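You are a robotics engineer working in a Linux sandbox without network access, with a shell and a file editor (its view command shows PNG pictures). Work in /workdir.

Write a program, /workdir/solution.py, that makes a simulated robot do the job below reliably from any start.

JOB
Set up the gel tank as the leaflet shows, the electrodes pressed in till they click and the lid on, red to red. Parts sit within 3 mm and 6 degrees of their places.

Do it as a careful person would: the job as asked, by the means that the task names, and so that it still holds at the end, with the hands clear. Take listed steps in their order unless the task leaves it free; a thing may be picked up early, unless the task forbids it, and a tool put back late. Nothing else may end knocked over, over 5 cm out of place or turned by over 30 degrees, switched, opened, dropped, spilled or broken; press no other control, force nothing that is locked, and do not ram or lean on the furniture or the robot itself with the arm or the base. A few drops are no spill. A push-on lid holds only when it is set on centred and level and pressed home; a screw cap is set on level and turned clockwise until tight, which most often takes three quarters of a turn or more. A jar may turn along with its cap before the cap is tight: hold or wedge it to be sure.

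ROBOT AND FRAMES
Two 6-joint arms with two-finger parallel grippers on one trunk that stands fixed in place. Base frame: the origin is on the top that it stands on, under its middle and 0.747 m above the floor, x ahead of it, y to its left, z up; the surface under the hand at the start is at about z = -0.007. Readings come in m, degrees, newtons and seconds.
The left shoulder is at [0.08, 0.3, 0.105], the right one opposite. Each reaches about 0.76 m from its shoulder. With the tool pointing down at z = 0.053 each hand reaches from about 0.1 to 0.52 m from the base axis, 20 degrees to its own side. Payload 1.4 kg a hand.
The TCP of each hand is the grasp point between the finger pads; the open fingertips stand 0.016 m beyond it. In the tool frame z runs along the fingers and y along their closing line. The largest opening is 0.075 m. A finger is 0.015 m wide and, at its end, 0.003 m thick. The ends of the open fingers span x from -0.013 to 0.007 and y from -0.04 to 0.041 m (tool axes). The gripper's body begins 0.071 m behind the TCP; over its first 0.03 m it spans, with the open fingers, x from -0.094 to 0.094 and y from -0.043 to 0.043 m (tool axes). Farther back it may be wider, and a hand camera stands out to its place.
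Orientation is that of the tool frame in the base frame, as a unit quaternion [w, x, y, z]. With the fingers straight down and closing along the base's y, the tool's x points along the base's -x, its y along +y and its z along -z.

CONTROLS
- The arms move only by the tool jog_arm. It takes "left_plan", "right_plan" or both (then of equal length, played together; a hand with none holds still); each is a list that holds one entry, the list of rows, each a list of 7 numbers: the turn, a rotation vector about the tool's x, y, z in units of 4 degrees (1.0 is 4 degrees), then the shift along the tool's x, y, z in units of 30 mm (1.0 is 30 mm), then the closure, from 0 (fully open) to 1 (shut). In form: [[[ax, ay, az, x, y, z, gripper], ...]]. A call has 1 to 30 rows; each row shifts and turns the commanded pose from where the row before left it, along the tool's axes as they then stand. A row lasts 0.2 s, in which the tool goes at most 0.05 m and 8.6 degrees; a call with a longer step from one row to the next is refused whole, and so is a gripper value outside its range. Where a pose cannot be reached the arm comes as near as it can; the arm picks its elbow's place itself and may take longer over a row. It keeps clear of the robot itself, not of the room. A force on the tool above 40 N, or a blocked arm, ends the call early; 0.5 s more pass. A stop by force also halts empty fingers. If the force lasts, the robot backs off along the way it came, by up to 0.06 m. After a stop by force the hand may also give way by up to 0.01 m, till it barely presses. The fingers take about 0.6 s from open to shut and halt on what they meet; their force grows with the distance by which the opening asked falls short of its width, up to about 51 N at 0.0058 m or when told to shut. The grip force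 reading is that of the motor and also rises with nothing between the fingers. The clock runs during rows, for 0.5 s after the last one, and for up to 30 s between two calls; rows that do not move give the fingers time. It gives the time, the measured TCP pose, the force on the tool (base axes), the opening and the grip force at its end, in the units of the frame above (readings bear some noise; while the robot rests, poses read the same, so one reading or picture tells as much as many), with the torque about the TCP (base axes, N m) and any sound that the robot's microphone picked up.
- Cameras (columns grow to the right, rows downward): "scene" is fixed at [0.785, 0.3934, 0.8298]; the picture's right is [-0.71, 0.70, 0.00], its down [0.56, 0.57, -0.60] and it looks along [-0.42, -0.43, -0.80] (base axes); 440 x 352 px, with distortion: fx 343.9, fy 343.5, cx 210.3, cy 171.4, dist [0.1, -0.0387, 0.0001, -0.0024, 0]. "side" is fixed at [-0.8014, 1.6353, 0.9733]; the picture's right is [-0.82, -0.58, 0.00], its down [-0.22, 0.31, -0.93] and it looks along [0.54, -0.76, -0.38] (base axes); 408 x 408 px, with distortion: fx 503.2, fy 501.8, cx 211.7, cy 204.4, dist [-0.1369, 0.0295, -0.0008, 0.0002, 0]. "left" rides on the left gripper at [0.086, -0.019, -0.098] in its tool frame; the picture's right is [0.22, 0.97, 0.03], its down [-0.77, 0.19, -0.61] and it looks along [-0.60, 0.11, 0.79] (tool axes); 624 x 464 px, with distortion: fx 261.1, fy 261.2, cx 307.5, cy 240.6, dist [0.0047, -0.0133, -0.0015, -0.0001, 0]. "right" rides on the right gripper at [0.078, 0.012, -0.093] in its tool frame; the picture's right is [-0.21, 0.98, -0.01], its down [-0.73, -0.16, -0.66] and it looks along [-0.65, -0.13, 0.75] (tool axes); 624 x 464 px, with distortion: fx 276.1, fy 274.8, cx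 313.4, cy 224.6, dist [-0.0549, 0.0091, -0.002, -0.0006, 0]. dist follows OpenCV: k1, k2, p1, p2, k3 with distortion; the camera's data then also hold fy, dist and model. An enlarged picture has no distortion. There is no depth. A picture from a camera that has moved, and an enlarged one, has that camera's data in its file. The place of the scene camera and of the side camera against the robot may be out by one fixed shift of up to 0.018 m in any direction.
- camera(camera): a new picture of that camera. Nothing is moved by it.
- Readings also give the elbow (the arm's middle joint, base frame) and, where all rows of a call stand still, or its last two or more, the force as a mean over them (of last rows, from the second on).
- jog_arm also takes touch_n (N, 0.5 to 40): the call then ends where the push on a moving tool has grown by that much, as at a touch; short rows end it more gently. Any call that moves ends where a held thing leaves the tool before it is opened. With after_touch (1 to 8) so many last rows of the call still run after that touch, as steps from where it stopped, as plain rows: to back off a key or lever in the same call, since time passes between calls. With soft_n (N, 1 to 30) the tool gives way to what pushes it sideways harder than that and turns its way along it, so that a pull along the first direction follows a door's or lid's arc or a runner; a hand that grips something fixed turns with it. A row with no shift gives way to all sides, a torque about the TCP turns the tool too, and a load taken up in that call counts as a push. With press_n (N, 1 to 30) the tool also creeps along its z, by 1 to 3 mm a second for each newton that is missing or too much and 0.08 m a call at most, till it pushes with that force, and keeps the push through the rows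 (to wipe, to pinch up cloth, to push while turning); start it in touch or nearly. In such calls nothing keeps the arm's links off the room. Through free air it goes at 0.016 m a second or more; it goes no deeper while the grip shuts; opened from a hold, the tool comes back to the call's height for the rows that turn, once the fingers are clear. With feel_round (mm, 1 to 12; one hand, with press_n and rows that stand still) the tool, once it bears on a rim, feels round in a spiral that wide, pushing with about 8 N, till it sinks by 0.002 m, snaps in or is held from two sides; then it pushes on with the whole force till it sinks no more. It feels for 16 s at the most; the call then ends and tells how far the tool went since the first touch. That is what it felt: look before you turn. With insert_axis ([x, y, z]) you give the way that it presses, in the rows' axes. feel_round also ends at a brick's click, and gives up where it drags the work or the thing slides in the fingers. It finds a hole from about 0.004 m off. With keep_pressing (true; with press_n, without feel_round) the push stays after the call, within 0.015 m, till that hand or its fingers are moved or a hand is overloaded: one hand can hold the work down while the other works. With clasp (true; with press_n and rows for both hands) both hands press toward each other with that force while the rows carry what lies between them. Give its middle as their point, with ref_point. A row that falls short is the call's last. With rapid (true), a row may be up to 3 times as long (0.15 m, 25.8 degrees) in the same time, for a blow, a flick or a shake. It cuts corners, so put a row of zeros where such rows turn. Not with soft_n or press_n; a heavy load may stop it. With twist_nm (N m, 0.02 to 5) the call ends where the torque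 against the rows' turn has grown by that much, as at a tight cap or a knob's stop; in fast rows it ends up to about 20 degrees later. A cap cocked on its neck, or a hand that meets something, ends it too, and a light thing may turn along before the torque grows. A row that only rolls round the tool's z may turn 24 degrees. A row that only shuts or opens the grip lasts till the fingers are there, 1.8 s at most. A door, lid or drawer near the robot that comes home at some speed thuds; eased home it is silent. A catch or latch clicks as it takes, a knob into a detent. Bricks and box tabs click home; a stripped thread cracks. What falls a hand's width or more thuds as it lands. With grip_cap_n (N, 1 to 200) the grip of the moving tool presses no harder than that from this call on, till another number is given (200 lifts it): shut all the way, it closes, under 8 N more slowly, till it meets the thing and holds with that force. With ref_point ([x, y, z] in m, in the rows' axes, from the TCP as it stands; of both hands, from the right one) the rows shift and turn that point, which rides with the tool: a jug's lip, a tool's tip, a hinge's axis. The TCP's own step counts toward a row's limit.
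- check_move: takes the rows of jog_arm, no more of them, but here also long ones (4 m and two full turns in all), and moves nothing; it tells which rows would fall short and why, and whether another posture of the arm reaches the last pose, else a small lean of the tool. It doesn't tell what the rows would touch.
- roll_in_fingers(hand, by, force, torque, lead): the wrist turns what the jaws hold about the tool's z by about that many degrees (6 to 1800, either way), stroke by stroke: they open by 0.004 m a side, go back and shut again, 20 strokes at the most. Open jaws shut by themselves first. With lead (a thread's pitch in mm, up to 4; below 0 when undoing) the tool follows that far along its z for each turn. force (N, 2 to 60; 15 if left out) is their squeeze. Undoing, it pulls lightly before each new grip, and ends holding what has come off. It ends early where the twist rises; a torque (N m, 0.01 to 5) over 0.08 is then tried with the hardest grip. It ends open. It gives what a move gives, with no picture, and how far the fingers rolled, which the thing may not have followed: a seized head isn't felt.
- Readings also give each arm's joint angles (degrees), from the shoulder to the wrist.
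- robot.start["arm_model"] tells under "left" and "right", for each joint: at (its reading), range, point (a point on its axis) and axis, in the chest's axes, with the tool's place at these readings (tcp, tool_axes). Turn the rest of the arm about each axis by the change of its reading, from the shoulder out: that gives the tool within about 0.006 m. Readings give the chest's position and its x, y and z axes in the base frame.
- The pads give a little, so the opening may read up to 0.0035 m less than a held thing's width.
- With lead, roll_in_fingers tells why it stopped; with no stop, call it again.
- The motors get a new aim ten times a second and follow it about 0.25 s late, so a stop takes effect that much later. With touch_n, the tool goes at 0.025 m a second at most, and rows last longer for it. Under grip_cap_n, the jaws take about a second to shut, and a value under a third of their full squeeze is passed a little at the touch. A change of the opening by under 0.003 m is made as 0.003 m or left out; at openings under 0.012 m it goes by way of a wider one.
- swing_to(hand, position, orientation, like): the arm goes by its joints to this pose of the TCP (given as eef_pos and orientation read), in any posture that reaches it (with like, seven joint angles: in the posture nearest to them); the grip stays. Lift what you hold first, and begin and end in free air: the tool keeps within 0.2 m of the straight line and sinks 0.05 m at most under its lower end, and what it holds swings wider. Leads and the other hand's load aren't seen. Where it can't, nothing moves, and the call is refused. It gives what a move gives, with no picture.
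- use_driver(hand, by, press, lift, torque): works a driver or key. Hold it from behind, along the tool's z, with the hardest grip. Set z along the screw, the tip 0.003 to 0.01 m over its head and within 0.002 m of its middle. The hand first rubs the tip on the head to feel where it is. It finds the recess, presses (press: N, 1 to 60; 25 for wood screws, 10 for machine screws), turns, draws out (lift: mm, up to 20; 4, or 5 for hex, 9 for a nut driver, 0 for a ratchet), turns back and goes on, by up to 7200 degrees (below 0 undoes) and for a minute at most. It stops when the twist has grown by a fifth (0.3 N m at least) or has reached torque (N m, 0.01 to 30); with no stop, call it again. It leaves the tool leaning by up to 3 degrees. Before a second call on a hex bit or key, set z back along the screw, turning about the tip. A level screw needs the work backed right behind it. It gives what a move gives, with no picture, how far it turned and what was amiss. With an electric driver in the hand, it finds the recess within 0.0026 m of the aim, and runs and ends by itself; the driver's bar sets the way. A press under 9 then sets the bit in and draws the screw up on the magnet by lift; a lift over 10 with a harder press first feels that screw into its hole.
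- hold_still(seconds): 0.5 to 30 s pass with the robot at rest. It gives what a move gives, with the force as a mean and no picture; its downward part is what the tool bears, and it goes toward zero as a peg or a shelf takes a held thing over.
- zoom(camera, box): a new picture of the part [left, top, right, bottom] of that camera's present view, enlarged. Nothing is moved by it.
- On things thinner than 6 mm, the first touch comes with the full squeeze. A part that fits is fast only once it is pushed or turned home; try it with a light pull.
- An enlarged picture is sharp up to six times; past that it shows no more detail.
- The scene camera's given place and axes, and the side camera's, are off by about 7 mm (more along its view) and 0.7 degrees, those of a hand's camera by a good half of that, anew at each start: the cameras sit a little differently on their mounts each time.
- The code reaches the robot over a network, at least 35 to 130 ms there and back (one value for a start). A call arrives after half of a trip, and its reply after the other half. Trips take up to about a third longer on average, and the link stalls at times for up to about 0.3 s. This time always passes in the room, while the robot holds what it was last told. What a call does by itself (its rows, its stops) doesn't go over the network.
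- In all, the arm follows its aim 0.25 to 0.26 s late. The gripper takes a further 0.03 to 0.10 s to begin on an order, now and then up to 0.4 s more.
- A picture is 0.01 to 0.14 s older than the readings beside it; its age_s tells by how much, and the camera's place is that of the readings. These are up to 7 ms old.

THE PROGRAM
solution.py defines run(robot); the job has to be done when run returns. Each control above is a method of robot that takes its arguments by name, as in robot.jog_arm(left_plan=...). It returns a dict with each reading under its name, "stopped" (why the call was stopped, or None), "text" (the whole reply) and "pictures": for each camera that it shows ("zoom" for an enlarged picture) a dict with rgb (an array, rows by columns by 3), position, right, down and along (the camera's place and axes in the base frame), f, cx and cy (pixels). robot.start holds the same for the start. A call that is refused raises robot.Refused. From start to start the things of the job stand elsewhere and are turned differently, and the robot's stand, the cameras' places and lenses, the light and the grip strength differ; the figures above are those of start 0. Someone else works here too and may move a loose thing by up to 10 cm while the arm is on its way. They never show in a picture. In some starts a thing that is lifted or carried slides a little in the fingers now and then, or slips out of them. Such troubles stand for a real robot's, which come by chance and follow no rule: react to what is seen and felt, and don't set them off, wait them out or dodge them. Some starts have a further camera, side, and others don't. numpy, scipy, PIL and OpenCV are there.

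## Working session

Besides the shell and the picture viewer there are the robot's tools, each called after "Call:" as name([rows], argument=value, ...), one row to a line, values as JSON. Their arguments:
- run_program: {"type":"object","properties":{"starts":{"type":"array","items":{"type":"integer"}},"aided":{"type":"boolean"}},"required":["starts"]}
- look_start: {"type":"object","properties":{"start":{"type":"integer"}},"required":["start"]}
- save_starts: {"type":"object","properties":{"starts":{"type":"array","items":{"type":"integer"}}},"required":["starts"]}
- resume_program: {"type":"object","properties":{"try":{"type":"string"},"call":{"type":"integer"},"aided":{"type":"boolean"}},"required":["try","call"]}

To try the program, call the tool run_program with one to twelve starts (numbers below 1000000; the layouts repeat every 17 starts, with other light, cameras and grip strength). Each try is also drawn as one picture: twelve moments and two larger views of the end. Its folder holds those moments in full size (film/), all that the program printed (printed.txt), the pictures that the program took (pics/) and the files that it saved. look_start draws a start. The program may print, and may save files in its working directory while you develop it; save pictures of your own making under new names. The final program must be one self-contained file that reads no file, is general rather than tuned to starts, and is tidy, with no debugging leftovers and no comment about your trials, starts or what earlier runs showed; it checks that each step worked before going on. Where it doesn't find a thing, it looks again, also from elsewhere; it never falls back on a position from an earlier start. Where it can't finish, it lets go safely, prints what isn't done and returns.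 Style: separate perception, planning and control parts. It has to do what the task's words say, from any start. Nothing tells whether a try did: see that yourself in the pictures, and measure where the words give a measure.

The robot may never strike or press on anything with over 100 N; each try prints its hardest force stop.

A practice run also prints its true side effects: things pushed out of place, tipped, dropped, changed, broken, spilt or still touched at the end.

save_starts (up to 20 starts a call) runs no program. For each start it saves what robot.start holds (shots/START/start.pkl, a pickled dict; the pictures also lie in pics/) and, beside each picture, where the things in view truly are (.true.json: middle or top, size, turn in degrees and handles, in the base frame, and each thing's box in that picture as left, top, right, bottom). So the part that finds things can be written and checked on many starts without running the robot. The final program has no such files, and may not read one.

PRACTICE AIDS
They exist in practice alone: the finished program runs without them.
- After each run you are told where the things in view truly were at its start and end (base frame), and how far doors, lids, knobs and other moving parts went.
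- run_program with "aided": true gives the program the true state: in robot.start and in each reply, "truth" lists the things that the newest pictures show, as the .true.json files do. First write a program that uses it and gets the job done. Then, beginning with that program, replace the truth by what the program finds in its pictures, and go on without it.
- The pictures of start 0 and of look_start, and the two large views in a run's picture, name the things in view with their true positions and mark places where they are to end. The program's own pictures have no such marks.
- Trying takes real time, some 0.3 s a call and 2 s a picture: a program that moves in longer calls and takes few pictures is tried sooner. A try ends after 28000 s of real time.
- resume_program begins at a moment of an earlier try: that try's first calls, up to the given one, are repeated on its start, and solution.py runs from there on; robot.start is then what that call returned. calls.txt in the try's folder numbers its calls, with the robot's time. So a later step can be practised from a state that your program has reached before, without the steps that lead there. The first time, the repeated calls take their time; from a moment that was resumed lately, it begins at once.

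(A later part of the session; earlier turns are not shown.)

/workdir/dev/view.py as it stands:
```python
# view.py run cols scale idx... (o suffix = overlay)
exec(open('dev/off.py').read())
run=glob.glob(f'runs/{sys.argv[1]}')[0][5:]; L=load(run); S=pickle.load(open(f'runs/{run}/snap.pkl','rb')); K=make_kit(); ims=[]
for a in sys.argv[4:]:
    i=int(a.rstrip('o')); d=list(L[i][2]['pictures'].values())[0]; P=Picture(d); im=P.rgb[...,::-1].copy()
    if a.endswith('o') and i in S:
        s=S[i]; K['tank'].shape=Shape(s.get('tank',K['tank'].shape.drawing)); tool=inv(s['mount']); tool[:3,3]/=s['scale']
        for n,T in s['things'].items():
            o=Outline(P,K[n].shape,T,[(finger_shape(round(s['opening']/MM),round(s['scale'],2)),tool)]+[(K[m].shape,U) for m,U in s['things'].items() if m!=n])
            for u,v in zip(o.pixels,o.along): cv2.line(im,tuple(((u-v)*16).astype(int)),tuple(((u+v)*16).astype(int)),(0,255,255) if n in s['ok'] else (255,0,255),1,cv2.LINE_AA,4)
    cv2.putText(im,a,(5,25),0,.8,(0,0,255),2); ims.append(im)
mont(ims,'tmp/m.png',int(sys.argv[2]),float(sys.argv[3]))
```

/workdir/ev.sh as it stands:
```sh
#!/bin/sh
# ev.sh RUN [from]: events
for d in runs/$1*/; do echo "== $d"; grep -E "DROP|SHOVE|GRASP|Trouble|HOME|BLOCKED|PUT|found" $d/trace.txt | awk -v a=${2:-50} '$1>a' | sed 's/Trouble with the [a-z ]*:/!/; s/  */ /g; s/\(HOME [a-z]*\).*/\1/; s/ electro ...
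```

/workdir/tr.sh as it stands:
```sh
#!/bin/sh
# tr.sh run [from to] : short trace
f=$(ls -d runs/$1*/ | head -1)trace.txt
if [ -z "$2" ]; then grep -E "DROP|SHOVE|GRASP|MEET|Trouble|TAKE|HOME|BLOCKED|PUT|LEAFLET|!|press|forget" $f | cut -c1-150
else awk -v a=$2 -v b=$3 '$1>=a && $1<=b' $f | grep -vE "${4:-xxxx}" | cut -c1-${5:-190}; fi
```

Call:
run_program(starts=[73,74,75,76,77,78,79,81,82,83,84,85])

```text
start 73: the program ran to its end; ended at 426 s after 368 calls; force stops 0; side effects: none; picture: runs/029_start73/film.png
truly, at the start (base frame, m): gel tray middle [0.499, -0.221, 0.025], turned -94.0 degrees; casting gate middle [0.44, -0.423, 0.029], turned -47.0 degrees; casting gate middle [0.443, -0.474, 0.029], turned 96.0 degrees; blue gel comb middle [0.315, -0.433, 0.03], turned -84.0 degrees; green gel comb middle [0.307, -0.348, 0.03], turned 96.0 degrees; orange gel comb middle [0.303, -0.38, 0.026], turned 95.0 degrees; gel tank lid middle [0.428, 0.028, 0.033], turned 103.0 degrees; black electrode middle [0.266, 0.066, 0.041], turned -84.0 degrees; red electrode middle [0.276, 0.014, 0.041], turned 109.0 degrees; teal lab t-shirt middle [0.294, 0.348, 0.045], its own corners (two of the hem, then the upper outer ends) [[0.326, 0.449, 0.001], [0.311, 0.416, 0.001], [0.245, 0.44, 0.03], [0.259, 0.44, 0.003]], the middle of its top edge [0.278, 0.287, 0.078], 12% lying open; gel tank kit board middle [0.348, -0.168, 0.014], turned -84.0 degrees; gel tank middle [0.296, -0.173, 0.031], turned -84.0 degrees; gel tank leaflet middle [0.603, 0.158, 0.132], turned -84.0 degrees; manifold base middle [0.565, 0.091, -0.144], turned -84.0 degrees; vacuum manifold kit board middle [0.498, 0.093, -0.174], turned -84.0 degrees
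truly, at the end (base frame, m): gel tray middle [0.296, -0.174, 0.05], turned 95.0 degrees; casting gate middle [0.291, -0.119, 0.051], turned -84.0 degrees; casting gate middle [0.302, -0.227, 0.051], turned 95.0 degrees; blue gel comb middle [0.293, -0.146, 0.054], turned -85.0 degrees; green gel comb middle [0.297, -0.173, 0.054], turned 95.0 degrees; orange gel comb middle [0.3, -0.202, 0.054], turned 95.0 degrees; gel tank lid middle [0.296, -0.174, 0.073], turned -84.0 degrees; black electrode middle [0.288, -0.088, 0.053], turned -85.0 degrees; red electrode middle [0.305, -0.259, 0.053], turned 96.0 degrees; teal lab t-shirt middle [0.294, 0.348, 0.045], its own corners (two of the hem, then the upper outer ends) [[0.326, 0.449, 0.001], [0.311, 0.416, 0.001], [0.245, 0.44, 0.03], [0.259, 0.44, 0.003]], the middle of its top edge [0.278, 0.287, 0.078], 12% lying open; gel tank middle [0.296, -0.173, 0.031], turned -84.0 degrees; gel tank kit board middle [0.348, -0.168, 0.014], turned -84.0 degrees; gel tank leaflet middle [0.603, 0.158, 0.132], turned -84.0 degrees
calls 369 cpu 38

start 74: the program ran to its end; ended at 547 s after 444 calls; force stops 0; side effects: none; picture: runs/029_start74/film.png
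truly, at the start (base frame, m): gel tray middle [0.518, -0.3, 0.015], turned 177.0 degrees; casting gate middle [0.406, -0.434, 0.024], turned 95.0 degrees; casting gate middle [0.403, -0.492, 0.024], turned 59.0 degrees; blue gel comb middle [0.275, -0.442, 0.025], turned -88.0 degrees; green gel comb middle [0.271, -0.367, 0.021], turned 91.0 degrees; orange gel comb middle [0.273, -0.398, 0.025], turned 92.0 degrees; gel tank lid middle [0.4, 0.067, 0.029], turned 98.0 degrees; black electrode middle [0.256, 0.074, 0.037], turned -88.0 degrees; red electrode middle [0.263, 0.027, 0.037], turned 96.0 degrees; teal lab t-shirt middle [0.303, 0.346, 0.04], its own corners (two of the hem, then the upper outer ends) [[0.341, 0.445, -0.004], [0.324, 0.413, -0.004], [0.259, 0.442, 0.025], [0.273, 0.441, -0.002]], the middle of its top edge [0.283, 0.286, 0.072], 12% lying open; gel tank leaflet middle [0.601, 0.156, 0.127], turned -91.0 degrees; orange tube case middle [0.372, -0.64, -0.181], turned -136.0 degrees; gel tank middle [0.272, -0.174, 0.026], turned -88.0 degrees; gel tank kit board middle [0.325, -0.172, 0.01], turned -88.0 degrees
truly, at the end (base frame, m): gel tray middle [0.271, -0.174, 0.047], turned -88.0 degrees; casting gate middle [0.27, -0.118, 0.048], turned 92.0 degrees; casting gate middle [0.274, -0.23, 0.048], turned 92.0 degrees; blue gel comb middle [0.271, -0.146, 0.05], turned -88.0 degrees; green gel comb middle [0.273, -0.175, 0.05], turned 92.0 degrees; orange gel comb middle [0.274, -0.204, 0.05], turned 92.0 degrees; gel tank lid middle [0.271, -0.174, 0.069], turned -88.0 degrees; black electrode middle [0.268, -0.085, 0.049], turned -88.0 degrees; red electrode middle [0.275, -0.262, 0.049], turned 92.0 degrees; teal lab t-shirt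 middle [0.303, 0.346, 0.04], its own corners (two of the hem, then the upper outer ends) [[0.341, 0.445, -0.004], [0.324, 0.413, -0.005], [0.259, 0.442, 0.025], [0.273, 0.441, -0.002]], the middle of its top edge [0.283, 0.286, 0.072], 12% lying open; gel tank middle [0.272, -0.174, 0.026], turned -88.0 degrees; gel tank kit board middle [0.325, -0.172, 0.01], turned -88.0 degrees; gel tank leaflet middle [0.601, 0.156, 0.127], turned -91.0 degrees
Trouble with the tray: stopped in row 5 (right hand): the held thing left the tool; the commanded pose is now the measured one.
Trouble with the lid: stopped in row 5 (right hand): the held thing left the tool; the commanded pose is now the measured one.
Trouble with the lid: the tank isn't where it was.
calls 445 cpu 60

start 75: the program ran to its end; ended at 463 s after 417 calls; force stops 0; side effects: none; picture: runs/029_start75/film.png
truly, at the start (base frame, m): gel tray middle [0.47, -0.299, 0.023], turned 50.0 degrees; casting gate middle [0.416, -0.374, 0.024], turned 111.0 degrees; casting gate middle [0.406, -0.421, 0.024], turned 99.0 degrees; blue gel comb middle [0.282, -0.392, 0.025], turned -88.0 degrees; green gel comb middle [0.279, -0.304, 0.025], turned 92.0 degrees; orange gel comb middle [0.281, -0.348, 0.025], turned 92.0 degrees; gel tank lid middle [0.371, 0.119, 0.029], turned 96.0 degrees; black electrode middle [0.263, 0.122, 0.037], turned -88.0 degrees; red electrode middle [0.266, 0.059, 0.037], turned 92.0 degrees; teal lab t-shirt middle [0.31, 0.395, 0.04], its own corners (two of the hem, then the upper outer ends) [[0.348, 0.494, -0.004], [0.331, 0.462, -0.004], [0.266, 0.491, 0.025], [0.28, 0.49, -0.002]], the middle of its top edge [0.29, 0.336, 0.073], 12% lying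 open; gel tank leaflet middle [0.602, 0.215, 0.127], turned -84.0 degrees; gel tank kit board middle [0.333, -0.123, 0.01], turned -88.0 degrees; gel tank middle [0.279, -0.125, 0.026], turned -88.0 degrees; green binding column middle [0.553, -0.175, -0.146], turned -88.0 degrees; teal sample box lid flap middle [0.513, -0.374, -0.189], turned to 0.0 degrees (shut 90.0, open 0.0); yellow binding column middle [0.551, -0.117, -0.146], turned -88.0 degrees
truly, at the end (base frame, m): gel tray middle [0.28, -0.125, 0.047], turned 92.0 degrees; casting gate middle [0.278, -0.07, 0.048], turned 92.0 degrees; casting gate middle [0.282, -0.18, 0.048], turned 92.0 degrees; blue gel comb middle [0.279, -0.097, 0.05], turned -88.0 degrees; green gel comb middle [0.28, -0.126, 0.05], turned 92.0 degrees; orange gel comb middle [0.281, -0.155, 0.05], turned 92.0 degrees; gel tank lid middle [0.279, -0.126, 0.069], turned -88.0 degrees; black electrode middle [0.276, -0.037, 0.049], turned -88.0 degrees; red electrode middle [0.283, -0.213, 0.049], turned 92.0 degrees; teal lab t-shirt middle [0.31, 0.395, 0.04], its own corners (two of the hem, then the upper outer ends) [[0.348, 0.494, -0.004], [0.331, 0.462, -0.004], [0.266, 0.49, 0.025], [0.28, 0.49, -0.002]], the middle of its top edge [0.29, 0.336, 0.073], 12% lying open; gel tank middle [0.279, -0.125, 0.026], turned -88.0 degrees; gel tank kit board middle [0.333, -0.123, 0.01], turned -88.0 degrees; gel tank leaflet middle [0.602, 0.215, 0.127], turned -84.0 degrees
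truly, parts that move: teal sample box lid flap turns from 90 (shut) to 0 (open) degrees: 0 at the start, 0 to 0 on the way, 0 at the end
Trouble with the first gate: stopped in row 5 (right hand): the held thing left the tool; the commanded pose is now the measured one.
calls 418 cpu 52

start 76: the program ran to its end; ended at 431 s after 385 calls; force stops 0; side effects: none; picture: runs/029_start76/film.png
truly, at the start (base frame, m): gel tray middle [0.493, -0.267, 0.021], turned -23.0 degrees; casting gate middle [0.449, -0.393, 0.022], turned -56.0 degrees; casting gate middle [0.461, -0.435, 0.022], turned 98.0 degrees; blue gel comb middle [0.315, -0.395, 0.023], turned -84.0 degrees; green gel comb middle [0.31, -0.343, 0.021], turned 82.0 degrees; orange gel comb middle [0.306, -0.309, 0.023], turned 96.0 degrees; gel tank lid middle [0.374, 0.113, 0.027], turned 98.0 degrees; black electrode middle [0.261, 0.111, 0.035], turned -84.0 degrees; red electrode middle [0.267, 0.049, 0.035], turned 96.0 degrees; teal lab t-shirt middle [0.287, 0.389, 0.038], its own corners (two of the hem, then the upper outer ends) [[0.318, 0.491, -0.006], [0.304, 0.458, -0.006], [0.237, 0.481, 0.023], [0.251, 0.482, -0.003]], the middle of its top edge [0.272, 0.329, 0.071], 12% lying open; gel tank kit board middle [0.346, -0.126, 0.008], turned -84.0 degrees; gel tank middle [0.294, -0.132, 0.024], turned -84.0 degrees; gel tank leaflet middle [0.601, 0.173, 0.125], turned -83.0 degrees; manifold base middle [0.56, 0.135, -0.151], turned -84.0 degrees; vacuum manifold kit board middle [0.494, 0.136, -0.181], turned -84.0 degrees
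truly, at the end (base frame, m): gel tray middle [0.294, -0.132, 0.044], turned 96.0 degrees; casting gate middle [0.288, -0.077, 0.045], turned -84.0 degrees; casting gate middle [0.3, -0.186, 0.045], turned 96.0 degrees; blue gel comb middle [0.291, -0.103, 0.048], turned -84.0 degrees; green gel comb middle [0.294, -0.131, 0.048], turned 96.0 degrees; orange gel comb middle [0.297, -0.16, 0.048], turned 96.0 degrees; gel tank lid middle [0.293, -0.132, 0.067], turned -84.0 degrees; black electrode middle [0.284, -0.045, 0.047], turned 96.0 degrees; red electrode middle [0.303, -0.218, 0.047], turned 96.0 degrees; teal lab t-shirt middle [0.287, 0.389, 0.038], its own corners (two of the hem, then the upper outer ends) [[0.318, 0.491, -0.006], [0.304, 0.458, -0.006], [0.237, 0.481, 0.023], [0.251, 0.482, -0.003]], the middle of its top edge [0.272, 0.329, 0.071], 12% lying open; gel tank middle [0.294, -0.132, 0.024], turned -84.0 degrees; gel tank kit board middle [0.346, -0.126, 0.008], turned -84.0 degrees; gel tank leaflet middle [0.601, 0.173, 0.125], turned -83.0 degrees
calls 386 cpu 38

start 77: the program ran to its end; ended at 457 s after 399 calls; force stops 0; side effects: none; picture: runs/029_start77/film.png
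truly, at the start (base frame, m): gel tray middle [0.496, -0.214, 0.018], turned -59.0 degrees; casting gate middle [0.394, -0.399, 0.022], turned 81.0 degrees; casting gate middle [0.426, -0.438, 0.022], turned -79.0 degrees; blue gel comb middle [0.285, -0.413, 0.023], turned -85.0 degrees; green gel comb middle [0.285, -0.336, 0.019], turned 80.0 degrees; orange gel comb middle [0.263, -0.379, 0.019], turned 104.0 degrees; gel tank lid middle [0.359, 0.083, 0.026], turned 86.0 degrees; black electrode middle [0.243, 0.085, 0.034], turned -85.0 degrees; red electrode middle [0.243, 0.047, 0.034], turned 97.0 degrees; teal lab t-shirt middle [0.275, 0.366, 0.038], its own corners (two of the hem, then the upper outer ends) [[0.308, 0.467, -0.005], [0.293, 0.435, -0.005], [0.227, 0.46, 0.024], [0.241, 0.46, -0.003]], the middle of its top edge [0.257, 0.303, 0.069], 13% lying open; gel tank leaflet middle [0.562, 0.173, 0.126], turned -77.0 degrees; gel tank kit board middle [0.321, -0.15, 0.008], turned -85.0 degrees; gel tank middle [0.27, -0.154, 0.024], turned -85.0 degrees
truly, at the end (base frame, m): gel tray middle [0.271, -0.155, 0.044], turned -85.0 degrees; casting gate middle [0.265, -0.101, 0.045], turned 95.0 degrees; casting gate middle [0.274, -0.208, 0.045], turned -86.0 degrees; blue gel comb middle [0.268, -0.126, 0.048], turned -86.0 degrees; green gel comb middle [0.271, -0.155, 0.048], turned 95.0 degrees; orange gel comb middle [0.273, -0.183, 0.048], turned 95.0 degrees; gel tank lid middle [0.271, -0.155, 0.066], turned -85.0 degrees; black electrode middle [0.263, -0.069, 0.046], turned -85.0 degrees; red electrode middle [0.277, -0.24, 0.046], turned 95.0 degrees; teal lab t-shirt middle [0.275, 0.366, 0.038], its own corners (two of the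 hem, then the upper outer ends) [[0.308, 0.467, -0.005], [0.293, 0.435, -0.005], [0.227, 0.46, 0.024], [0.241, 0.46, -0.003]], the middle of its top edge [0.257, 0.303, 0.069], 13% lying open; gel tank middle [0.27, -0.154, 0.024], turned -85.0 degrees; gel tank kit board middle [0.322, -0.15, 0.008], turned -85.0 degrees; gel tank leaflet middle [0.562, 0.173, 0.126], turned -77.0 degrees
calls 400 cpu 39

start 78: the program ran to its end; ended at 463 s after 385 calls; force stops 0; side effects: none; picture: runs/029_start78/film.png
truly, at the start (base frame, m): gel tray middle [0.425, -0.218, 0.027], turned 70.0 degrees; casting gate middle [0.391, -0.401, 0.028], turned 104.0 degrees; casting gate middle [0.377, -0.432, 0.028], turned 94.0 degrees; blue gel comb middle [0.259, -0.407, 0.029], turned -87.0 degrees; green gel comb middle [0.254, -0.324, 0.029], turned 93.0 degrees; orange gel comb middle [0.246, -0.354, 0.026], turned -100.0 degrees; gel tank lid middle [0.353, 0.078, 0.033], turned 93.0 degrees; black electrode middle [0.232, 0.083, 0.04], turned -87.0 degrees; red electrode middle [0.235, 0.023, 0.04], turned 93.0 degrees; teal lab t-shirt middle [0.27, 0.368, 0.045], its own corners (two of the hem, then the upper outer ends) [[0.306, 0.468, 0.001], [0.29, 0.436, 0.001], [0.225, 0.463, 0.03], [0.239, 0.462, 0.004]], the middle of its top edge [0.251, 0.307, 0.077], 13% lying open; gel tank leaflet middle [0.539, 0.166, 0.132], turned -81.0 degrees; gel tank kit board middle [0.302, -0.15, 0.015], turned -87.0 degrees; gel tank middle [0.251, -0.152, 0.03], turned -87.0 degrees; orange tube case middle [0.424, -0.608, -0.175], turned -105.0 degrees
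truly, at the end (base frame, m): gel tray middle [0.251, -0.153, 0.05], turned 93.0 degrees; casting gate middle [0.254, -0.205, 0.051], turned 93.0 degrees; casting gate middle [0.249, -0.1, 0.051], turned 93.0 degrees; blue gel comb middle [0.25, -0.125, 0.053], turned -87.0 degrees; green gel comb middle [0.252, -0.153, 0.053], turned 93.0 degrees; orange gel comb middle [0.253, -0.18, 0.053], turned -87.0 degrees; gel tank lid middle [0.25, -0.153, 0.071], turned -87.0 degrees; black electrode middle [0.247, -0.068, 0.052], turned 93.0 degrees; red electrode middle [0.255, -0.236, 0.052], turned 93.0 degrees; teal lab t-shirt middle [0.27, 0.368, 0.045], its own corners (two of the hem, then the upper outer ends) [[0.306, 0.468, 0.001], [0.29, 0.436, 0.001], [0.225, 0.463, 0.03], [0.239, 0.462, 0.004]], the middle of its top edge [0.251, 0.307, 0.077], 13% lying open; gel tank middle [0.251, -0.152, 0.03], turned -87.0 degrees; gel tank kit board middle [0.302, -0.15, 0.015], turned -87.0 degrees; gel tank leaflet middle [0.539, 0.166, 0.132], turned -81.0 degrees
calls 386 cpu 36

start 79: the program ran to its end; ended at 530 s after 407 calls; force stops 0; side effects: none; picture: runs/029_start79/film.png
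truly, at the start (base frame, m): gel tray middle [0.388, -0.391, 0.019], turned -77.0 degrees; casting gate middle [0.314, -0.488, 0.02], turned 68.0 degrees; casting gate middle [0.321, -0.533, 0.02], turned 84.0 degrees; blue gel comb middle [0.195, -0.474, 0.021], turned -97.0 degrees; green gel comb middle [0.203, -0.4, 0.017], turned 79.0 degrees; orange gel comb middle [0.195, -0.425, 0.017], turned 75.0 degrees; gel tank lid middle [0.365, 0.007, 0.024], turned 86.0 degrees; black electrode middle [0.256, 0.028, 0.032], turned -97.0 degrees; red electrode middle [0.255, -0.031, 0.032], turned 78.0 degrees; teal lab t-shirt middle [0.344, 0.295, 0.035], its own corners (two of the hem, then the upper outer ends) [[0.397, 0.387, -0.008], [0.375, 0.358, -0.008], [0.316, 0.396, 0.021], [0.329, 0.393, -0.006]], the middle of its top edge [0.315, 0.238, 0.068], 13% lying open; gel tank leaflet middle [0.586, 0.064, 0.123], turned -98.0 degrees; gel tank middle [0.233, -0.214, 0.022], turned -97.0 degrees; vacuum manifold kit board middle [0.488, 0.002, -0.184], turned -97.0 degrees; gel tank kit board middle [0.286, -0.221, 0.006], turned -97.0 degrees; manifold base middle [0.552, -0.014, -0.153], turned -97.0 degrees
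truly, at the end (base frame, m): gel tray middle [0.233, -0.215, 0.042], turned 83.0 degrees; casting gate middle [0.226, -0.269, 0.043], turned 83.0 degrees; casting gate middle [0.24, -0.16, 0.043], turned 83.0 degrees; blue gel comb middle [0.237, -0.186, 0.046], turned -97.0 degrees; green gel comb middle [0.234, -0.215, 0.046], turned 83.0 degrees; orange gel comb middle [0.231, -0.243, 0.046], turned 83.0 degrees; gel tank lid middle [0.233, -0.214, 0.064], turned -97.0 degrees; black electrode middle [0.244, -0.128, 0.044], turned -97.0 degrees; red electrode middle [0.223, -0.301, 0.044], turned 83.0 degrees; teal lab t-shirt middle [0.343, 0.294, 0.035], its own corners (two of the hem, then the upper outer ends) [[0.397, 0.387, -0.008], [0.375, 0.358, -0.008], [0.316, 0.395, 0.021], [0.329, 0.393, -0.006]], the middle of its top edge [0.314, 0.233, 0.063], 13% lying open; gel tank middle [0.233, -0.214, 0.022], turned -97.0 degrees; gel tank kit board middle [0.286, -0.221, 0.006], turned -97.0 degrees; gel tank leaflet middle [0.586, 0.064, 0.123], turned -98.0 degrees
calls 408 cpu 40

start 81: the program ran to its end; ended at 453 s after 412 calls; force stops 0; side effects: none; picture: runs/029_start81/film.png
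truly, at the start (base frame, m): gel tray middle [0.5, -0.296, 0.023], turned 15.0 degrees; casting gate middle [0.384, -0.429, 0.027], turned -65.0 degrees; casting gate middle [0.39, -0.46, 0.027], turned 99.0 degrees; blue gel comb middle [0.282, -0.41, 0.028], turned -88.0 degrees; green gel comb middle [0.28, -0.322, 0.028], turned -89.0 degrees; orange gel comb middle [0.272, -0.352, 0.024], turned 83.0 degrees; gel tank lid middle [0.391, 0.091, 0.031], turned 98.0 degrees; black electrode middle [0.268, 0.106, 0.04], turned -88.0 degrees; red electrode middle [0.269, 0.043, 0.04], turned 92.0 degrees; teal lab t-shirt middle [0.318, 0.378, 0.042], its own corners (two of the hem, then the upper outer ends) [[0.356, 0.476, -0.002], [0.339, 0.445, -0.002], [0.274, 0.474, 0.028], [0.288, 0.473, 0.001]], the middle of its top edge [0.298, 0.318, 0.075], 13% lying open; gel tank leaflet middle [0.599, 0.188, 0.129], turned -90.0 degrees; small gel pack middle [0.151, -0.623, -0.179]; yellow tube case middle [0.268, -0.562, -0.178], turned -75.0 degrees; orange tube case middle [0.375, -0.6, -0.178], turned -92.0 degrees; gel tank middle [0.281, -0.142, 0.029], turned -88.0 degrees; gel tank kit board middle [0.335, -0.14, 0.012], turned -88.0 degrees
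truly, at the end (base frame, m): gel tray middle [0.282, -0.142, 0.049], turned 91.0 degrees; casting gate middle [0.28, -0.086, 0.05], turned -88.0 degrees; casting gate middle [0.284, -0.198, 0.05], turned 91.0 degrees; blue gel comb middle [0.282, -0.114, 0.053], turned -89.0 degrees; green gel comb middle [0.282, -0.143, 0.053], turned -89.0 degrees; orange gel comb middle [0.282, -0.171, 0.053], turned 91.0 degrees; gel tank lid middle [0.282, -0.143, 0.072], turned -89.0 degrees; black electrode middle [0.279, -0.053, 0.052], turned -89.0 degrees; red electrode middle [0.284, -0.231, 0.052], turned 92.0 degrees; teal lab t-shirt middle [0.317, 0.378, 0.043], its own corners (two of the hem, then the upper outer ends) [[0.356, 0.476, -0.002], [0.339, 0.445, -0.002], [0.275, 0.474, 0.028], [0.288, 0.472, 0.001]], the middle of its top edge [0.297, 0.318, 0.076], 13% lying open; gel tank middle [0.282, -0.142, 0.029], turned -88.0 degrees; gel tank kit board middle [0.335, -0.14, 0.012], turned -88.0 degrees; gel tank leaflet middle [0.599, 0.188, 0.129], turned -90.0 degrees
calls 413 cpu 40

start 82: the program ran to its end; ended at 472 s after 422 calls; force stops 0; side effects: none; picture: runs/029_start82/film.png
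truly, at the start (base frame, m): gel tray middle [0.366, -0.6, 0.02], turned 172.0 degrees; casting gate middle [0.35, -0.452, 0.028], turned -74.0 degrees; casting gate middle [0.365, -0.479, 0.028], turned 116.0 degrees; blue gel comb middle [0.237, -0.425, 0.029], turned -92.0 degrees; green gel comb middle [0.221, -0.348, 0.025], turned 92.0 degrees; orange gel comb middle [0.246, -0.381, 0.025], turned 103.0 degrees; gel tank lid middle [0.389, 0.0, 0.032], turned 95.0 degrees; black electrode middle [0.253, 0.069, 0.04], turned -92.0 degrees; red electrode middle [0.251, 0.008, 0.04], turned 88.0 degrees; teal lab t-shirt middle [0.317, 0.348, 0.045], its own corners (two of the hem, then the upper outer ends) [[0.362, 0.444, 0.001], [0.343, 0.413, 0.001], [0.28, 0.446, 0.03], [0.294, 0.444, 0.003]], the middle of its top edge [0.294, 0.29, 0.078], 13% lying open; gel tank leaflet middle [0.588, 0.152, 0.132], turned -86.0 degrees; small gel pack middle [0.106, -0.641, -0.176], turned -106.0 degrees; yellow tube case middle [0.274, -0.601, -0.176], turned -81.0 degrees; teal sample box right side middle [0.225, -0.541, -0.184], turned to 0.0 degrees (shut 90.0, open 0.0); teal sample box right back ear middle [0.308, -0.543, -0.184], turned to 0.0 degrees (shut 90.0, open 0.0); orange tube case middle [0.359, -0.646, -0.176], turned -44.0 degrees
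truly, at the end (base frame, m): gel tray middle [0.252, -0.169, 0.05], turned -92.0 degrees; casting gate middle [0.254, -0.116, 0.051], turned -92.0 degrees; casting gate middle [0.251, -0.223, 0.051], turned 88.0 degrees; blue gel comb middle [0.254, -0.141, 0.053], turned -92.0 degrees; green gel comb middle [0.253, -0.169, 0.053], turned 88.0 degrees; orange gel comb middle [0.252, -0.197, 0.053], turned 87.0 degrees; gel tank lid middle [0.252, -0.168, 0.072], turned -92.0 degrees; black electrode middle [0.255, -0.084, 0.052], turned -92.0 degrees; red electrode middle [0.249, -0.254, 0.052], turned 88.0 degrees; teal lab t-shirt middle [0.317, 0.348, 0.045], its own corners (two of the hem, then the upper outer ends) [[0.362, 0.444, 0.001], [0.343, 0.413, 0.001], [0.28, 0.446, 0.03], [0.294, 0.444, 0.003]], the middle of its top edge [0.294, 0.29, 0.079], 13% lying open; gel tank middle [0.252, -0.169, 0.03], turned -92.0 degrees; gel tank kit board middle [0.303, -0.171, 0.014], turned -92.0 degrees; gel tank leaflet middle [0.588, 0.152, 0.132], turned -86.0 degrees
truly, parts that move: teal sample box right side turns from 90 (shut) to 0 (open) degrees: 0 at the start, 0 to 0 on the way, 0 at the end; teal sample box right back ear turns from 90 (shut) to 0 (open) degrees: 0 at the start, 0 to 0 on the way, 0 at the end; teal sample box back wall turns from 90 (shut) to 0 (open) degrees: -0 at the start, -0 to -0 on the way, -0 at the end; teal sample box lid turns from 90 (shut) to 0 (open) degrees: -0 at the start, -0 to -0 on the way, -0 at the end; teal sample box lid flap turns from 90 (shut) to 0 (open) degrees: 0 at the start, 0 to 0 on the way, 0 at the end; teal sample box right lid wing turns from 90 (shut) to 0 (open) degrees: 0 at the start, 0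 to 0 on the way, 0 at the end; teal sample box inner wall turns from 90 (shut) to 0 (open) degrees: 0 at the start, 0 to 0 on the way, 0 at the end
calls 423 cpu 39

start 83: the program ran to its end; ended at 442 s after 386 calls; force stops 0; side effects: none; picture: runs/029_start83/film.png
truly, at the start (base frame, m): gel tray middle [0.463, -0.218, 0.019], turned -68.0 degrees; casting gate middle [0.39, -0.331, 0.02], turned 70.0 degrees; casting gate middle [0.4, -0.37, 0.02], turned 96.0 degrees; blue gel comb middle [0.283, -0.333, 0.021], turned -88.0 degrees; green gel comb middle [0.282, -0.289, 0.021], turned 92.0 degrees; orange gel comb middle [0.273, -0.256, 0.017], turned 95.0 degrees; gel tank lid middle [0.43, 0.013, 0.025], turned -81.0 degrees; black electrode middle [0.266, 0.184, 0.033], turned -88.0 degrees; red electrode middle [0.28, 0.135, 0.033], turned 97.0 degrees; teal lab t-shirt middle [0.313, 0.455, 0.036], its own corners (two of the hem, then the upper outer ends) [[0.351, 0.554, -0.008], [0.335, 0.523, -0.008], [0.27, 0.551, 0.021], [0.284, 0.55, -0.006]], the middle of its top edge [0.293, 0.396, 0.069], 12% lying open; gel tank leaflet middle [0.615, 0.222, 0.123], turned -90.0 degrees; gel tank kit board middle [0.335, -0.063, 0.006], turned -88.0 degrees; gel tank middle [0.281, -0.065, 0.022], turned -88.0 degrees; manifold base middle [0.566, 0.182, -0.154], turned -88.0 degrees; vacuum manifold kit board middle [0.501, 0.188, -0.184], turned -88.0 degrees
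truly, at the end (base frame, m): gel tray middle [0.281, -0.065, 0.043], turned -88.0 degrees; casting gate middle [0.283, -0.12, 0.044], turned 92.0 degrees; casting gate middle [0.278, -0.009, 0.044], turned 92.0 degrees; blue gel comb middle [0.28, -0.035, 0.047], turned -88.0 degrees; green gel comb middle [0.281, -0.065, 0.047], turned 92.0 degrees; orange gel comb middle [0.283, -0.094, 0.047], turned 92.0 degrees; gel tank lid middle [0.281, -0.064, 0.066], turned -88.0 degrees; black electrode middle [0.278, 0.024, 0.045], turned -88.0 degrees; red electrode middle [0.284, -0.153, 0.045], turned 92.0 degrees; teal lab t-shirt middle [0.313, 0.455, 0.036], its own corners (two of the hem, then the upper outer ends) [[0.351, 0.554, -0.008], [0.335, 0.523, -0.008], [0.27, 0.551, 0.021], [0.284, 0.55, -0.006]], the middle of its top edge [0.293, 0.396, 0.069], 12% lying open; gel tank middle [0.281, -0.065, 0.022], turned -88.0 degrees; gel tank kit board middle [0.335, -0.063, 0.006], turned -88.0 degrees; gel tank leaflet middle [0.615, 0.222, 0.123], turned -90.0 degrees
calls 387 cpu 37

start 84: the program ran to its end; ended at 533 s after 440 calls; force stops 0; side effects: none; picture: runs/029_start84/film.png
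truly, at the start (base frame, m): gel tray middle [0.374, -0.316, 0.027], turned 55.0 degrees; casting gate middle [0.33, -0.472, 0.028], turned 63.0 degrees; casting gate middle [0.335, -0.527, 0.028], turned 87.0 degrees; blue gel comb middle [0.211, -0.464, 0.029], turned -93.0 degrees; green gel comb middle [0.215, -0.375, 0.029], turned 87.0 degrees; orange gel comb middle [0.228, -0.4, 0.025], turned 89.0 degrees; gel tank lid middle [0.396, 0.013, 0.032], turned 76.0 degrees; black electrode middle [0.239, 0.058, 0.041], turned -93.0 degrees; red electrode middle [0.238, 0.012, 0.041], turned 82.0 degrees; teal lab t-shirt middle [0.321, 0.327, 0.042], its own corners (two of the hem, then the upper outer ends) [[0.359, 0.417, -0.001], [0.339, 0.387, -0.001], [0.277, 0.422, 0.026], [0.29, 0.419, 0.0]], the middle of its top edge [0.299, 0.281, 0.084], 13% lying open; gel tank leaflet middle [0.597, 0.08, 0.13], turned -93.0 degrees; yellow tube case middle [0.169, -0.647, -0.178], turned -38.0 degrees; gel tank middle [0.232, -0.193, 0.03], turned -93.0 degrees; gel tank kit board middle [0.286, -0.196, 0.013], turned -93.0 degrees; manifold base middle [0.539, 0.027, -0.146], turned -93.0 degrees; vacuum manifold kit board middle [0.475, 0.039, -0.177], turned -93.0 degrees
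truly, at the end (base frame, m): gel tray middle [0.232, -0.194, 0.051], turned 87.0 degrees; casting gate middle [0.236, -0.137, 0.052], turned 87.0 degrees; casting gate middle [0.229, -0.25, 0.052], turned 87.0 degrees; blue gel comb middle [0.235, -0.165, 0.054], turned -94.0 degrees; green gel comb middle [0.233, -0.194, 0.054], turned 86.0 degrees; orange gel comb middle [0.231, -0.224, 0.054], turned 87.0 degrees; gel tank lid middle [0.233, -0.193, 0.074], turned -93.0 degrees; black electrode middle [0.237, -0.104, 0.053], turned -92.0 degrees; red electrode middle [0.227, -0.283, 0.053], turned 87.0 degrees; teal lab t-shirt middle [0.32, 0.325, 0.041], its own corners (two of the hem, then the upper outer ends) [[0.358, 0.417, -0.001], [0.339, 0.387, -0.001], [0.275, 0.42, 0.028], [0.29, 0.418, 0.0]], the middle of its top edge [0.29, 0.269, 0.069], 13% lying open; gel tank middle [0.232, -0.194, 0.03], turned -93.0 degrees; gel tank kit board middle [0.286, -0.196, 0.013], turned -93.0 degrees; gel tank leaflet middle [0.597, 0.08, 0.13], turned -93.0 degrees
Trouble with the lid: the tank isn't where it was.
calls 441 cpu 42

start 85: the program ran to its end; ended at 478 s after 418 calls; force stops 0; side effects: none; picture: runs/029_start85/film.png
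truly, at the start (base frame, m): gel tray middle [0.552, -0.187, 0.014], turned -122.0 degrees; casting gate middle [0.438, -0.297, 0.022], turned 109.0 degrees; casting gate middle [0.432, -0.371, 0.022], turned 111.0 degrees; blue gel comb middle [0.323, -0.316, 0.023], turned -83.0 degrees; green gel comb middle [0.332, -0.257, 0.019], turned 105.0 degrees; orange gel comb middle [0.306, -0.245, 0.019], turned 108.0 degrees; gel tank lid middle [0.432, 0.017, 0.026], turned -93.0 degrees; black electrode middle [0.263, 0.176, 0.034], turned -83.0 degrees; red electrode middle [0.271, 0.116, 0.034], turned 97.0 degrees; gel tank leaflet middle [0.605, 0.253, 0.126], turned -84.0 degrees; teal lab t-shirt middle [0.283, 0.461, 0.039], its own corners (two of the hem, then the upper outer ends) [[0.313, 0.563, -0.005], [0.299, 0.53, -0.006], [0.232, 0.552, 0.024], [0.246, 0.553, -0.003]], the middle of its top edge [0.269, 0.4, 0.072], 12% lying open; gel tank kit board middle [0.35, -0.054, 0.008], turned -83.0 degrees; gel tank middle [0.299, -0.06, 0.024], turned -83.0 degrees
truly, at the end (base frame, m): gel tray middle [0.299, -0.059, 0.043], turned -83.0 degrees; casting gate middle [0.293, -0.007, 0.044], turned 97.0 degrees; casting gate middle [0.306, -0.113, 0.044], turned 97.0 degrees; blue gel comb middle [0.296, -0.032, 0.047], turned -83.0 degrees; green gel comb middle [0.3, -0.059, 0.047], turned 97.0 degrees; orange gel comb middle [0.303, -0.088, 0.047], turned 97.0 degrees; gel tank lid middle [0.299, -0.06, 0.065], turned -83.0 degrees; black electrode middle [0.289, 0.025, 0.046], turned -83.0 degrees; red electrode middle [0.309, -0.144, 0.046], turned 97.0 degrees; teal lab t-shirt middle [0.283, 0.461, 0.039], its own corners (two of the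 hem, then the upper outer ends) [[0.313, 0.563, -0.005], [0.299, 0.53, -0.006], [0.232, 0.552, 0.024], [0.246, 0.553, -0.003]], the middle of its top edge [0.269, 0.4, 0.072], 12% lying open; gel tank middle [0.299, -0.06, 0.024], turned -83.0 degrees; gel tank kit board middle [0.35, -0.054, 0.008], turned -83.0 degrees; gel tank leaflet middle [0.605, 0.253, 0.126], turned -84.0 degrees
calls 419 cpu 39
```

```bash
cd /workdir; ./ev.sh 029_start84 330 900; ./ev.sh 029_start74 100 900; ./ev.sh 029_start75 100 900; n=$(grep -n "tank isn't" runs/029_start84/trace.txt | cut -d: -f1); sed -n "$((n-22)),$((n+12))p" runs/029_start84/trace.txt | cut -c1-170;  n=$(grep -n "tank isn't" runs/029_start74/trace.txt | cut -d: -f1); sed -n "$((n-14)),$((n+2))p" runs/029_start74/trace.txt | cut -c1-170
```

```text
== runs/029_start84/
352 HOME orange;377 PUT lid [ 353. -302. 5.] -93;415 found tank [ 233. -195. 5.] -3 up [ 0. -0. 1.];434 HOME lid;

== runs/029_start74/
119 HOME black;130 found first [ 405. -434. 0.] 5 up [ 0. -0.01 1. ];141 found tray [ 512. -301. -6.] -95 up [0.01 0.01 1. ];146 found second [ 402. -494. -2.] -30 up [0. 0.01 1. ];175 HOME tray;216 HOME first;250 HOME second;278 HOME blue;307 HOME green;336 HOME orange;362 PUT lid [394. -45. 2.] 107;392 found lid [391. -41. 2.] -163 up [0.01 0.01 1. ];421 found tank [ 269. -173. 2.] 1 up [-0. -0. 1.];438 HOME lid;

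== runs/029_start75/
102 HOME black;137 HOME tray;157 found first [ 399. -410. 47.] -168 up [ 0.26 -0.13 -0.96];160 found first [ 399. -421. 37.] 9 up [-0.05 0.26 -0.96];163 found first [ 420. -376. 1.] -159 up [-0.05 -0. 1. ];200 HOME first;236 HOME second;274 HOME blue;314 HOME green;347 HOME orange;371 PUT lid [401. 0. 3.] 108;411 HOME lid;
sed: invalid option -- '2'
Usage: sed [OPTION]... {script-only-if-no-other-script} [input-file]...

  -n, --quiet, --silent
                 suppress automatic printing of pattern space
      --debug
                 annotate program execution
  -e script, --expression=script
                 add the script to the commands to be executed
  -f script-file, --file=script-file
                 add the contents of script-file to the commands to be executed
  --follow-symlinks
                 follow symlinks when processing in place
  -i[SUFFIX], --in-place[=SUFFIX]
                 edit files in place (makes backup if SUFFIX supplied)
  -l N, --line-length=N
                 specify the desired line-wrap length for the 'l' command
  --posix
                 disable all GNU extensions.
  -E, -r, --regexp-extended
                 use extended regular expressions in the script
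                 (for portability use POSIX -E).
  -s, --separate
                 consider files as separate rather than as a single,
                 continuous long stream.
      --sandbox
                 operate in sandbox mode (disable e/r/w commands).
  -u, --unbuffered
                 load minimal amounts of data from the input files and flush
                 the output buffers more often
  -z, --null-data
                 separate lines by NUL characters
      --help     display this help and exit
      --version  output version information and exit

If no -e, --expression, -f, or --file option is given, then the first
non-option argument is taken as the sed script to interpret.  All
remaining arguments are names of input files; if no input files are
specified, then the standard input is read.

GNU sed home page: <https://www.gnu.org/software/sed/>.
General help using GNU software: <https://www.gnu.org/gethelp/>.
sed: invalid option -- '1'
Usage: sed [OPTION]... {script-only-if-no-other-script} [input-file]...

  -n, --quiet, --silent
                 suppress automatic printing of pattern space
      --debug
                 annotate program execution
  -e script, --expression=script
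                 add the script to the commands to be executed
  -f script-file, --file=script-file
                 add the contents of script-file to the commands to be executed
  --follow-symlinks
                 follow symlinks when processing in place
  -i[SUFFIX], --in-place[=SUFFIX]
                 edit files in place (makes backup if SUFFIX supplied)
  -l N, --line-length=N
                 specify the desired line-wrap length for the 'l' command
  --posix
                 disable all GNU extensions.
  -E, -r, --regexp-extended
                 use extended regular expressions in the script
                 (for portability use POSIX -E).
  -s, --separate
                 consider files as separate rather than as a single,
                 continuous long stream.
      --sandbox
                 operate in sandbox mode (disable e/r/w commands).
  -u, --unbuffered
                 load minimal amounts of data from the input files and flush
                 the output buffers more often
  -z, --null-data
                 separate lines by NUL characters
      --help     display this help and exit
      --version  output version information and exit

If no -e, --expression, -f, or --file option is given, then the first
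non-option argument is taken as the sed script to interpret.  All
remaining arguments are names of input files; if no input files are
specified, then the standard input is read.

GNU sed home page: <https://www.gnu.org/software/sed/>.
General help using GNU software: <https://www.gnu.org/gethelp/>.
```

```bash
cd /workdir; ./tr.sh 029_start84 396 420 | cut -c1-170; ./tr.sh 029_start74 408 424 | cut -c1-170; cat dev/trace.py | head -80
```

```text
396   move r 1 [ 350. -301.   77.] err [ 0.8  0.4  0.2  0.1 -0.1  0.2] f [-1.3, -0.1, 0.2]  
397   move r 1 [ 350. -301.   77.] err [-1.7 -0.6  0.2 -0.1  0.5 -0.1] f [-1.2, -0.5, 0.6]  
398   move r 1 [ 350. -301.   77.] err [-1.3  0.6  0.4  0.2  0.5  0.1] f [-0.5, 0.3, -0.3]  
399   move r 1 [ 350. -301.   77.] err [ 0.5  0.4  0.4 -0.   0.   0. ] f [-0.1, 0.2, 0.2]  
400   move r 5 [ 350. -301.   59.] err [ 1.8 -0.   0.8 -0.1 -0.1  0. ] f [0.0, 0.2, -0.1]  
401   move r 1 [ 350. -301.   59.] err [ 1.4 -0.1  0.3  0.1  0.  -0.3] f [-0.4, -0.2, 0.6]  
402   move r 1 [ 350. -301.   59.] err [-0.   0.4 -1.2  0.1 -0.2  0.1] f [1.8, -0.6, 1.2]  
403   grip 0.0488 58.9 [ 349.4 -301.1   57.9] f [-0.6, 0.7, 0.3] 
404   move r 4 [ 349. -301.   88.] err [-1.6 -0.2 -3.3 -0.   0.3  0.1] f [0.4, 0.4, -1.5]  
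405    look r lid+0.62/154(0.6,0.3)
406    zoom r lid+0.59/162(0.1,0.0)
406   in hand [ 0.2  0.6  1.1  0.1 -0.1 -0.2]
407   move r 13 [ 230. -194.  158.] err [ 1.8 -1.2 -2.3  0.1 -0.   0.2] f [3.0, -0.4, 0.0]  
408    look r tank-0.32/51 lid+0.57/156(0.1,0.1)
409    zoom r lid+0.57/164(0.1,0.0)
410    look r tank-0.32/51 lid+0.56/156(0.1,0.0)
411    zoom r tank-0.31/66
411   forget tank 32 [ 234. -195.    5.]
413   move r 10 [ 280. -300.  250.] err [-5.6  3.9 -2.6  0.1  1.1  0. ] f [0.0, 0.5, -1.3]  
414   move l 17 [250.  30. 145.] err [-2.9  2.5 -2.6 -0.1  0.7  0.4] f [-1.0, 1.1, -0.5]  
415    look l 
415   found tank [ 233. -195.    5.] -3 up [ 0. -0.  1.]
416    zoom l tank+0.47/124(0.2,0.2)
417   move l 4 [234.  45. 145.] err [ 0.4 -1.4 -0.8 -0.1  0.2  0.1] f [1.2, -0.7, 0.0]  
418    look l tank+0.45/112(0.5,0.2)
419   move l 8 [353.  45. 145.] err [ 2.8  2.4  3.5  0.  -0.8 -0.2] f [2.7, -0.3, 0.7]  
420    look l 
408   grip 0.0132 58.3 [392.1 -41.3  54.9] f [-0.1, 1.0, 0.7] 
409   move r 4 [392. -41.  85.] err [-1.1 -0.7 -2.1 -0.4  0.1  0. ] f [-0.6, -1.6, -4.0]  
410    look r tank+0.35/89(2.0,0.2) lid+0.61/61(0.7,0.3)
411    zoom r lid+0.60/66(0.1,0.0)
411   in hand [ 0.7  0.5 -0.7  0.2  0.  -0.2]
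413   move r 36 [ 312. -174.  156.] err [ 0.6  1.9  1.6  0.8 -0.3  0. ] f [-1.1, -0.4, -1.2]  
414    look r tank-0.18/28 lid+0.59/62(0.2,0.2)
415    zoom r lid+0.58/67(0.1,0.0)
416    look r tank-0.19/28 lid+0.59/62(0.0,0.1)
417    zoom r tank-0.30/40
417   forget tank 40 [ 271. -173.    2.]
419   move r 13 [ 280. -300.  250.] err [-2.6 -0.6  0.6  0.1  0.5 -0.1] f [-0.8, 0.7, -2.3]  
420   move l 18 [250.  30. 142.] err [1.5 0.9 1.4 0.  0.3 0. ] f [-0.4, 1.6, -0.1]  
421    look l 
421   found tank [ 269. -173.    2.] 1 up [-0. -0.  1.]
422    zoom l tank+0.47/114(0.7,0.5)
423   move l 13 [390. -43. 142.] err [ 1.6 -1.  -0.3 -0.1 -0.  -0. ] f [-1.5, 0.7, -2.1]  
424    look l 


# ---- development trace ----
_TF=open('trace.txt','w')
def _p(*a): print(len(_L.log)-1,*a,file=_TF,flush=True)
_U=np.array([1e3]*3+[57.3]*3)
def _wrap(cls,name,after=None,before=None):
    f=getattr(cls,name,None)
    if f is None: return
    def g(*a,**k):
        if before: before(*a,**k)
        try: r=f(*a,**k)
        except Exception as e:
            _p('  !',name,repr(e)); raise
        if after: after(r,*a,**k)
        return r
    setattr(cls,name,g)
_Q=[]; _SNAP={}
def _conv(r,s,*a):
    th=[x for x in a if isinstance(x,Thing)][0]; fit=[x for x in a if isinstance(x,Fit)]
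    if fit: _Q.append((th.name,fit[0].quality,fit[0].extent))
_wrap(World,'convincing',_conv)
_E={}
def _inn(s,h,th,fit,*a,**k): _E[th.name]=(fit.pull-between(fit.place,s.seen_from(h,th)))*_U
_wrap(World,'take_in',before=_inn)
def _looked(tag):
    def f(r,s,hand,*a,**k):
        best={}
        for n,q,e in _Q: best[n]=max(best.get(n,(0,0)),(q,e))
        _Q.clear(); ok={t.name for t in r}; W=getattr(s,'world',s)
        _p('  ',tag,hand.side[0],' '.join(f"{n[:5].strip()}{'+' if n in ok else '-'}{q:.2f}/{e:.0f}"+(f"({norm(_E[n][:3]):.1f},{norm(_E[n][3:]):.1f})" if n in _E else '') for n,(q,e) in best.items())); _E.clear()
        _SNAP[len(_L.log)-1]=dict(side=hand.side,things={t.name:W.seen_from(hand,t) for t in W.known()},places={t.name:W.place(t) for t in W.known()},mount=W.belief[hand.mount],opening=hand.opening,scale=W.scale,tool=hand.tool(),joints=hand.joints,ok=ok,tank=W.tank.shape.drawing)
    return f
_wrap(World,'follow',_looked('look')); _wrap(Watch,'look_closely',_looked('zoom'))
def _extra(s): return {k:v for k,v in s.reply.items() if not k.startswith(('left','right','chest','stops so','stopped in')) and k not in('t','text','pictures','truth') and v}
def _followed(r,s,poses,*a,**k):
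    e=np.kron(np.eye(2),poses[-1][:3,:3])@between(poses[-1],s.hand.tool())*_U
    _p('  move',s.hand.side[0],len(poses),(poses[-1][:3,3]*1e3).round(0),'err',e.round(1),'f',s.reply[s.hand.side+'_wrist_force'],k or '',_extra(s) or '')
_wrap(Arm,'follow',_followed)
_wrap(Arm,'press',lambda r,s,*a,**k:_p('  press',a[1:],k,(s.hand.tool()[:3,3]*1e3).round(1),'f',s.reply[s.hand.side+'_wrist_force'],_extra(s)))
_wrap(Arm,'set_opening',lambda r,s,*a,**k:_p('  grip',s.hand.opening,s.reply[s.hand.side+'_grip_force'],(s.hand.tool()[:3,3]*1e3).round(1),'f',s.reply[s.hand.side+'_wrist_force'],_extra(s) or ''))
_wrap(Assembly,'take',before=lambda s,th,g,*a,**k:_p('TAKE',th.name,g.hand.side,'lean %.0f'%np.degrees(np.arcsin(g.tool[2,0])),'open %.0f'%(g.opening*1e3),(s.world.place(th)[:3,3]*1e3).round(0)),
      after=lambda r,s,th,g,*a,**k:th.holder is g.hand and _p('  in hand',(between(inv(g.tool),s.world.belief[th])*_U).round(1)))
def _seated(r,s,step,*a,**k):
    _p('HOME' if r else 'BLOCKED',step.thing.name,min((between(s.planner.seat(step,t),s.world.place(step.thing))*_U for t in (0,1)),key=lambda e:abs(e[5])).round(1),'scale %.3f'%s.world.scale)
_wrap(Assembly,'goes_home',_seated)
_wrap(Assembly,'put_down',before=lambda s,th,pl,*a:_p('PUT',th.name,(pl[:3,3]*1e3).round(0),round(bearing(pl[:3,0])/DEG)))
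_wrap(Watch,'read_leaflet',lambda r,s:_p('LEAFLET',r))
_wrap(World,'forget',before=lambda s,th:th.sightings and _p('  forget',th.name,th.sightings,(s.place(th)[:3,3]*1e3).round(0)))
_wrap(World,'detect',lambda r,s,h,p,th,*a,**k:r and _p('  found',th.name,(s.place(th)[:3,3]*1e3).round(0),round(bearing(s.place(th)[:3,1])/DEG),'up',s.place(th)[2,:3].round(2)))
def _dump(W):
    return dict(mean=list(W.belief.mean.values()),cov=W.belief.covariance.copy(),hands={s:(h.joints,h.opening) for s,h in W.hands.items()},last={t.name:p for t,p in W.last_seen.items()},
        things={n:dict(holder=t.holder and t.holder.side,seated=t.seated,sightings=t.sightings,misses=t.misses,last_viewpoint=t.last_viewpoint,marks=dict(t.marks),shape=t.shape.drawing) for n,t in W.things.items()})
_wrap(World,'follow',before=lambda s,h,p:_SNAP.__setitem__(('w',len(_L.log)-1),_dump(s)))
def _kind(th,tab): return 'tab' if tab in th.tabs else 'end' if tab in th.ends else 'rim%d'%th.rims.index(tab)
_wrap(Assembly,'grasp',before=lambda s,th,g:g.tab in th.tabs and not th.holder or _p('GRASP',th.name,g.hand.side,_kind(th,g.tab)))
_wrap(Planner,'meeting',lambda r,s,st,held,*a:_p('MEET',_kind(st.thing,held.tab),'->',_kind(st.thing,r[0].tab),(r[1][:3,3]*1e3).round(),held.at(r[1])[:3,2].round(2),r[0].at(r[1])[:3,2].round(2)))
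_wrap(Planner,'shove',lambda r,s,th,*a:_p('SHOVE',th.name,r and (r[0].side,((s.world.place(th)@r[1])[:3,3]*1e3).round(),(r[2]*1e3).round())))
```

```bash
cd /workdir; export OMP_NUM_THREADS=1; python3 dev/view.py 029_start84 2 0.8 410o 411 ; cp tmp/m.png tmp/m1.png; python3 dev/view.py 029_start74 2 0.8 416o 417; python3 -c "
import cv2,numpy as np
a,b=cv2.imread('tmp/m1.png'),cv2.imread('tmp/m.png'); w=min(a.shape[1],b.shape[1]); cv2.imwrite('tmp/m.png',np.vstack([a[:,:w],b[:,:w]]))"; for d in runs/02[89]*; do echo -n "$d: "; awk '/TAKE lid/{s=""} /zoom.*tank|look.*tank/{match($0,/tank[^ ]*/); s=s" "substr($0,RSTART+4,RLENGTH-4)} /HOME lid/{print s}' $d/trace.txt | sed 's/([^)]*)//g' | rev | cut -c1-70 | rev; done
```

```text
runs/028_start40: runs/028_start56: runs/028_start65: runs/028_start66: runs/028_start67: runs/028_start68: runs/028_start69: runs/028_start70: runs/028_start71: runs/028_start72: runs/029_start73: runs/029_start74: runs/029_start75: runs/029_start76: runs/029_start77: runs/029_start78: runs/029_start79: runs/029_start81: runs/029_start82: runs/029_start83: runs/029_start84: runs/029_start85: bash: rev: command not found
bash: rev: command not found
bash: rev: command not found
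bash: rev: command not found
bash: rev: command not found
bash: rev: command not found
bash: rev: command not found
bash: rev: command not found
bash: rev: command not found
bash: rev: command not found
bash: rev: command not found
bash: rev: command not found
bash: rev: command not found
bash: rev: command not found
bash: rev: command not found
bash: rev: command not found
bash: rev: command not found
bash: rev: command not found
bash: rev: command not found
bash: rev: command not found
bash: rev: command not found
bash: rev: command not found
bash: rev: command not found
bash: rev: command not found
bash: rev: command not found
bash: rev: command not found
bash: rev: command not found
bash: rev: command not found
bash: rev: command not found
bash: rev: command not found
bash: rev: command not found
bash: rev: command not found
bash: rev: command not found
bash: rev: command not found
bash: rev: command not found
bash: rev: command not found
bash: rev: command not found
bash: rev: command not found
bash: rev: command not found
bash: rev: command not found
bash: rev: command not found
bash: rev: command not found
bash: rev: command not found
bash: rev: command not found
```

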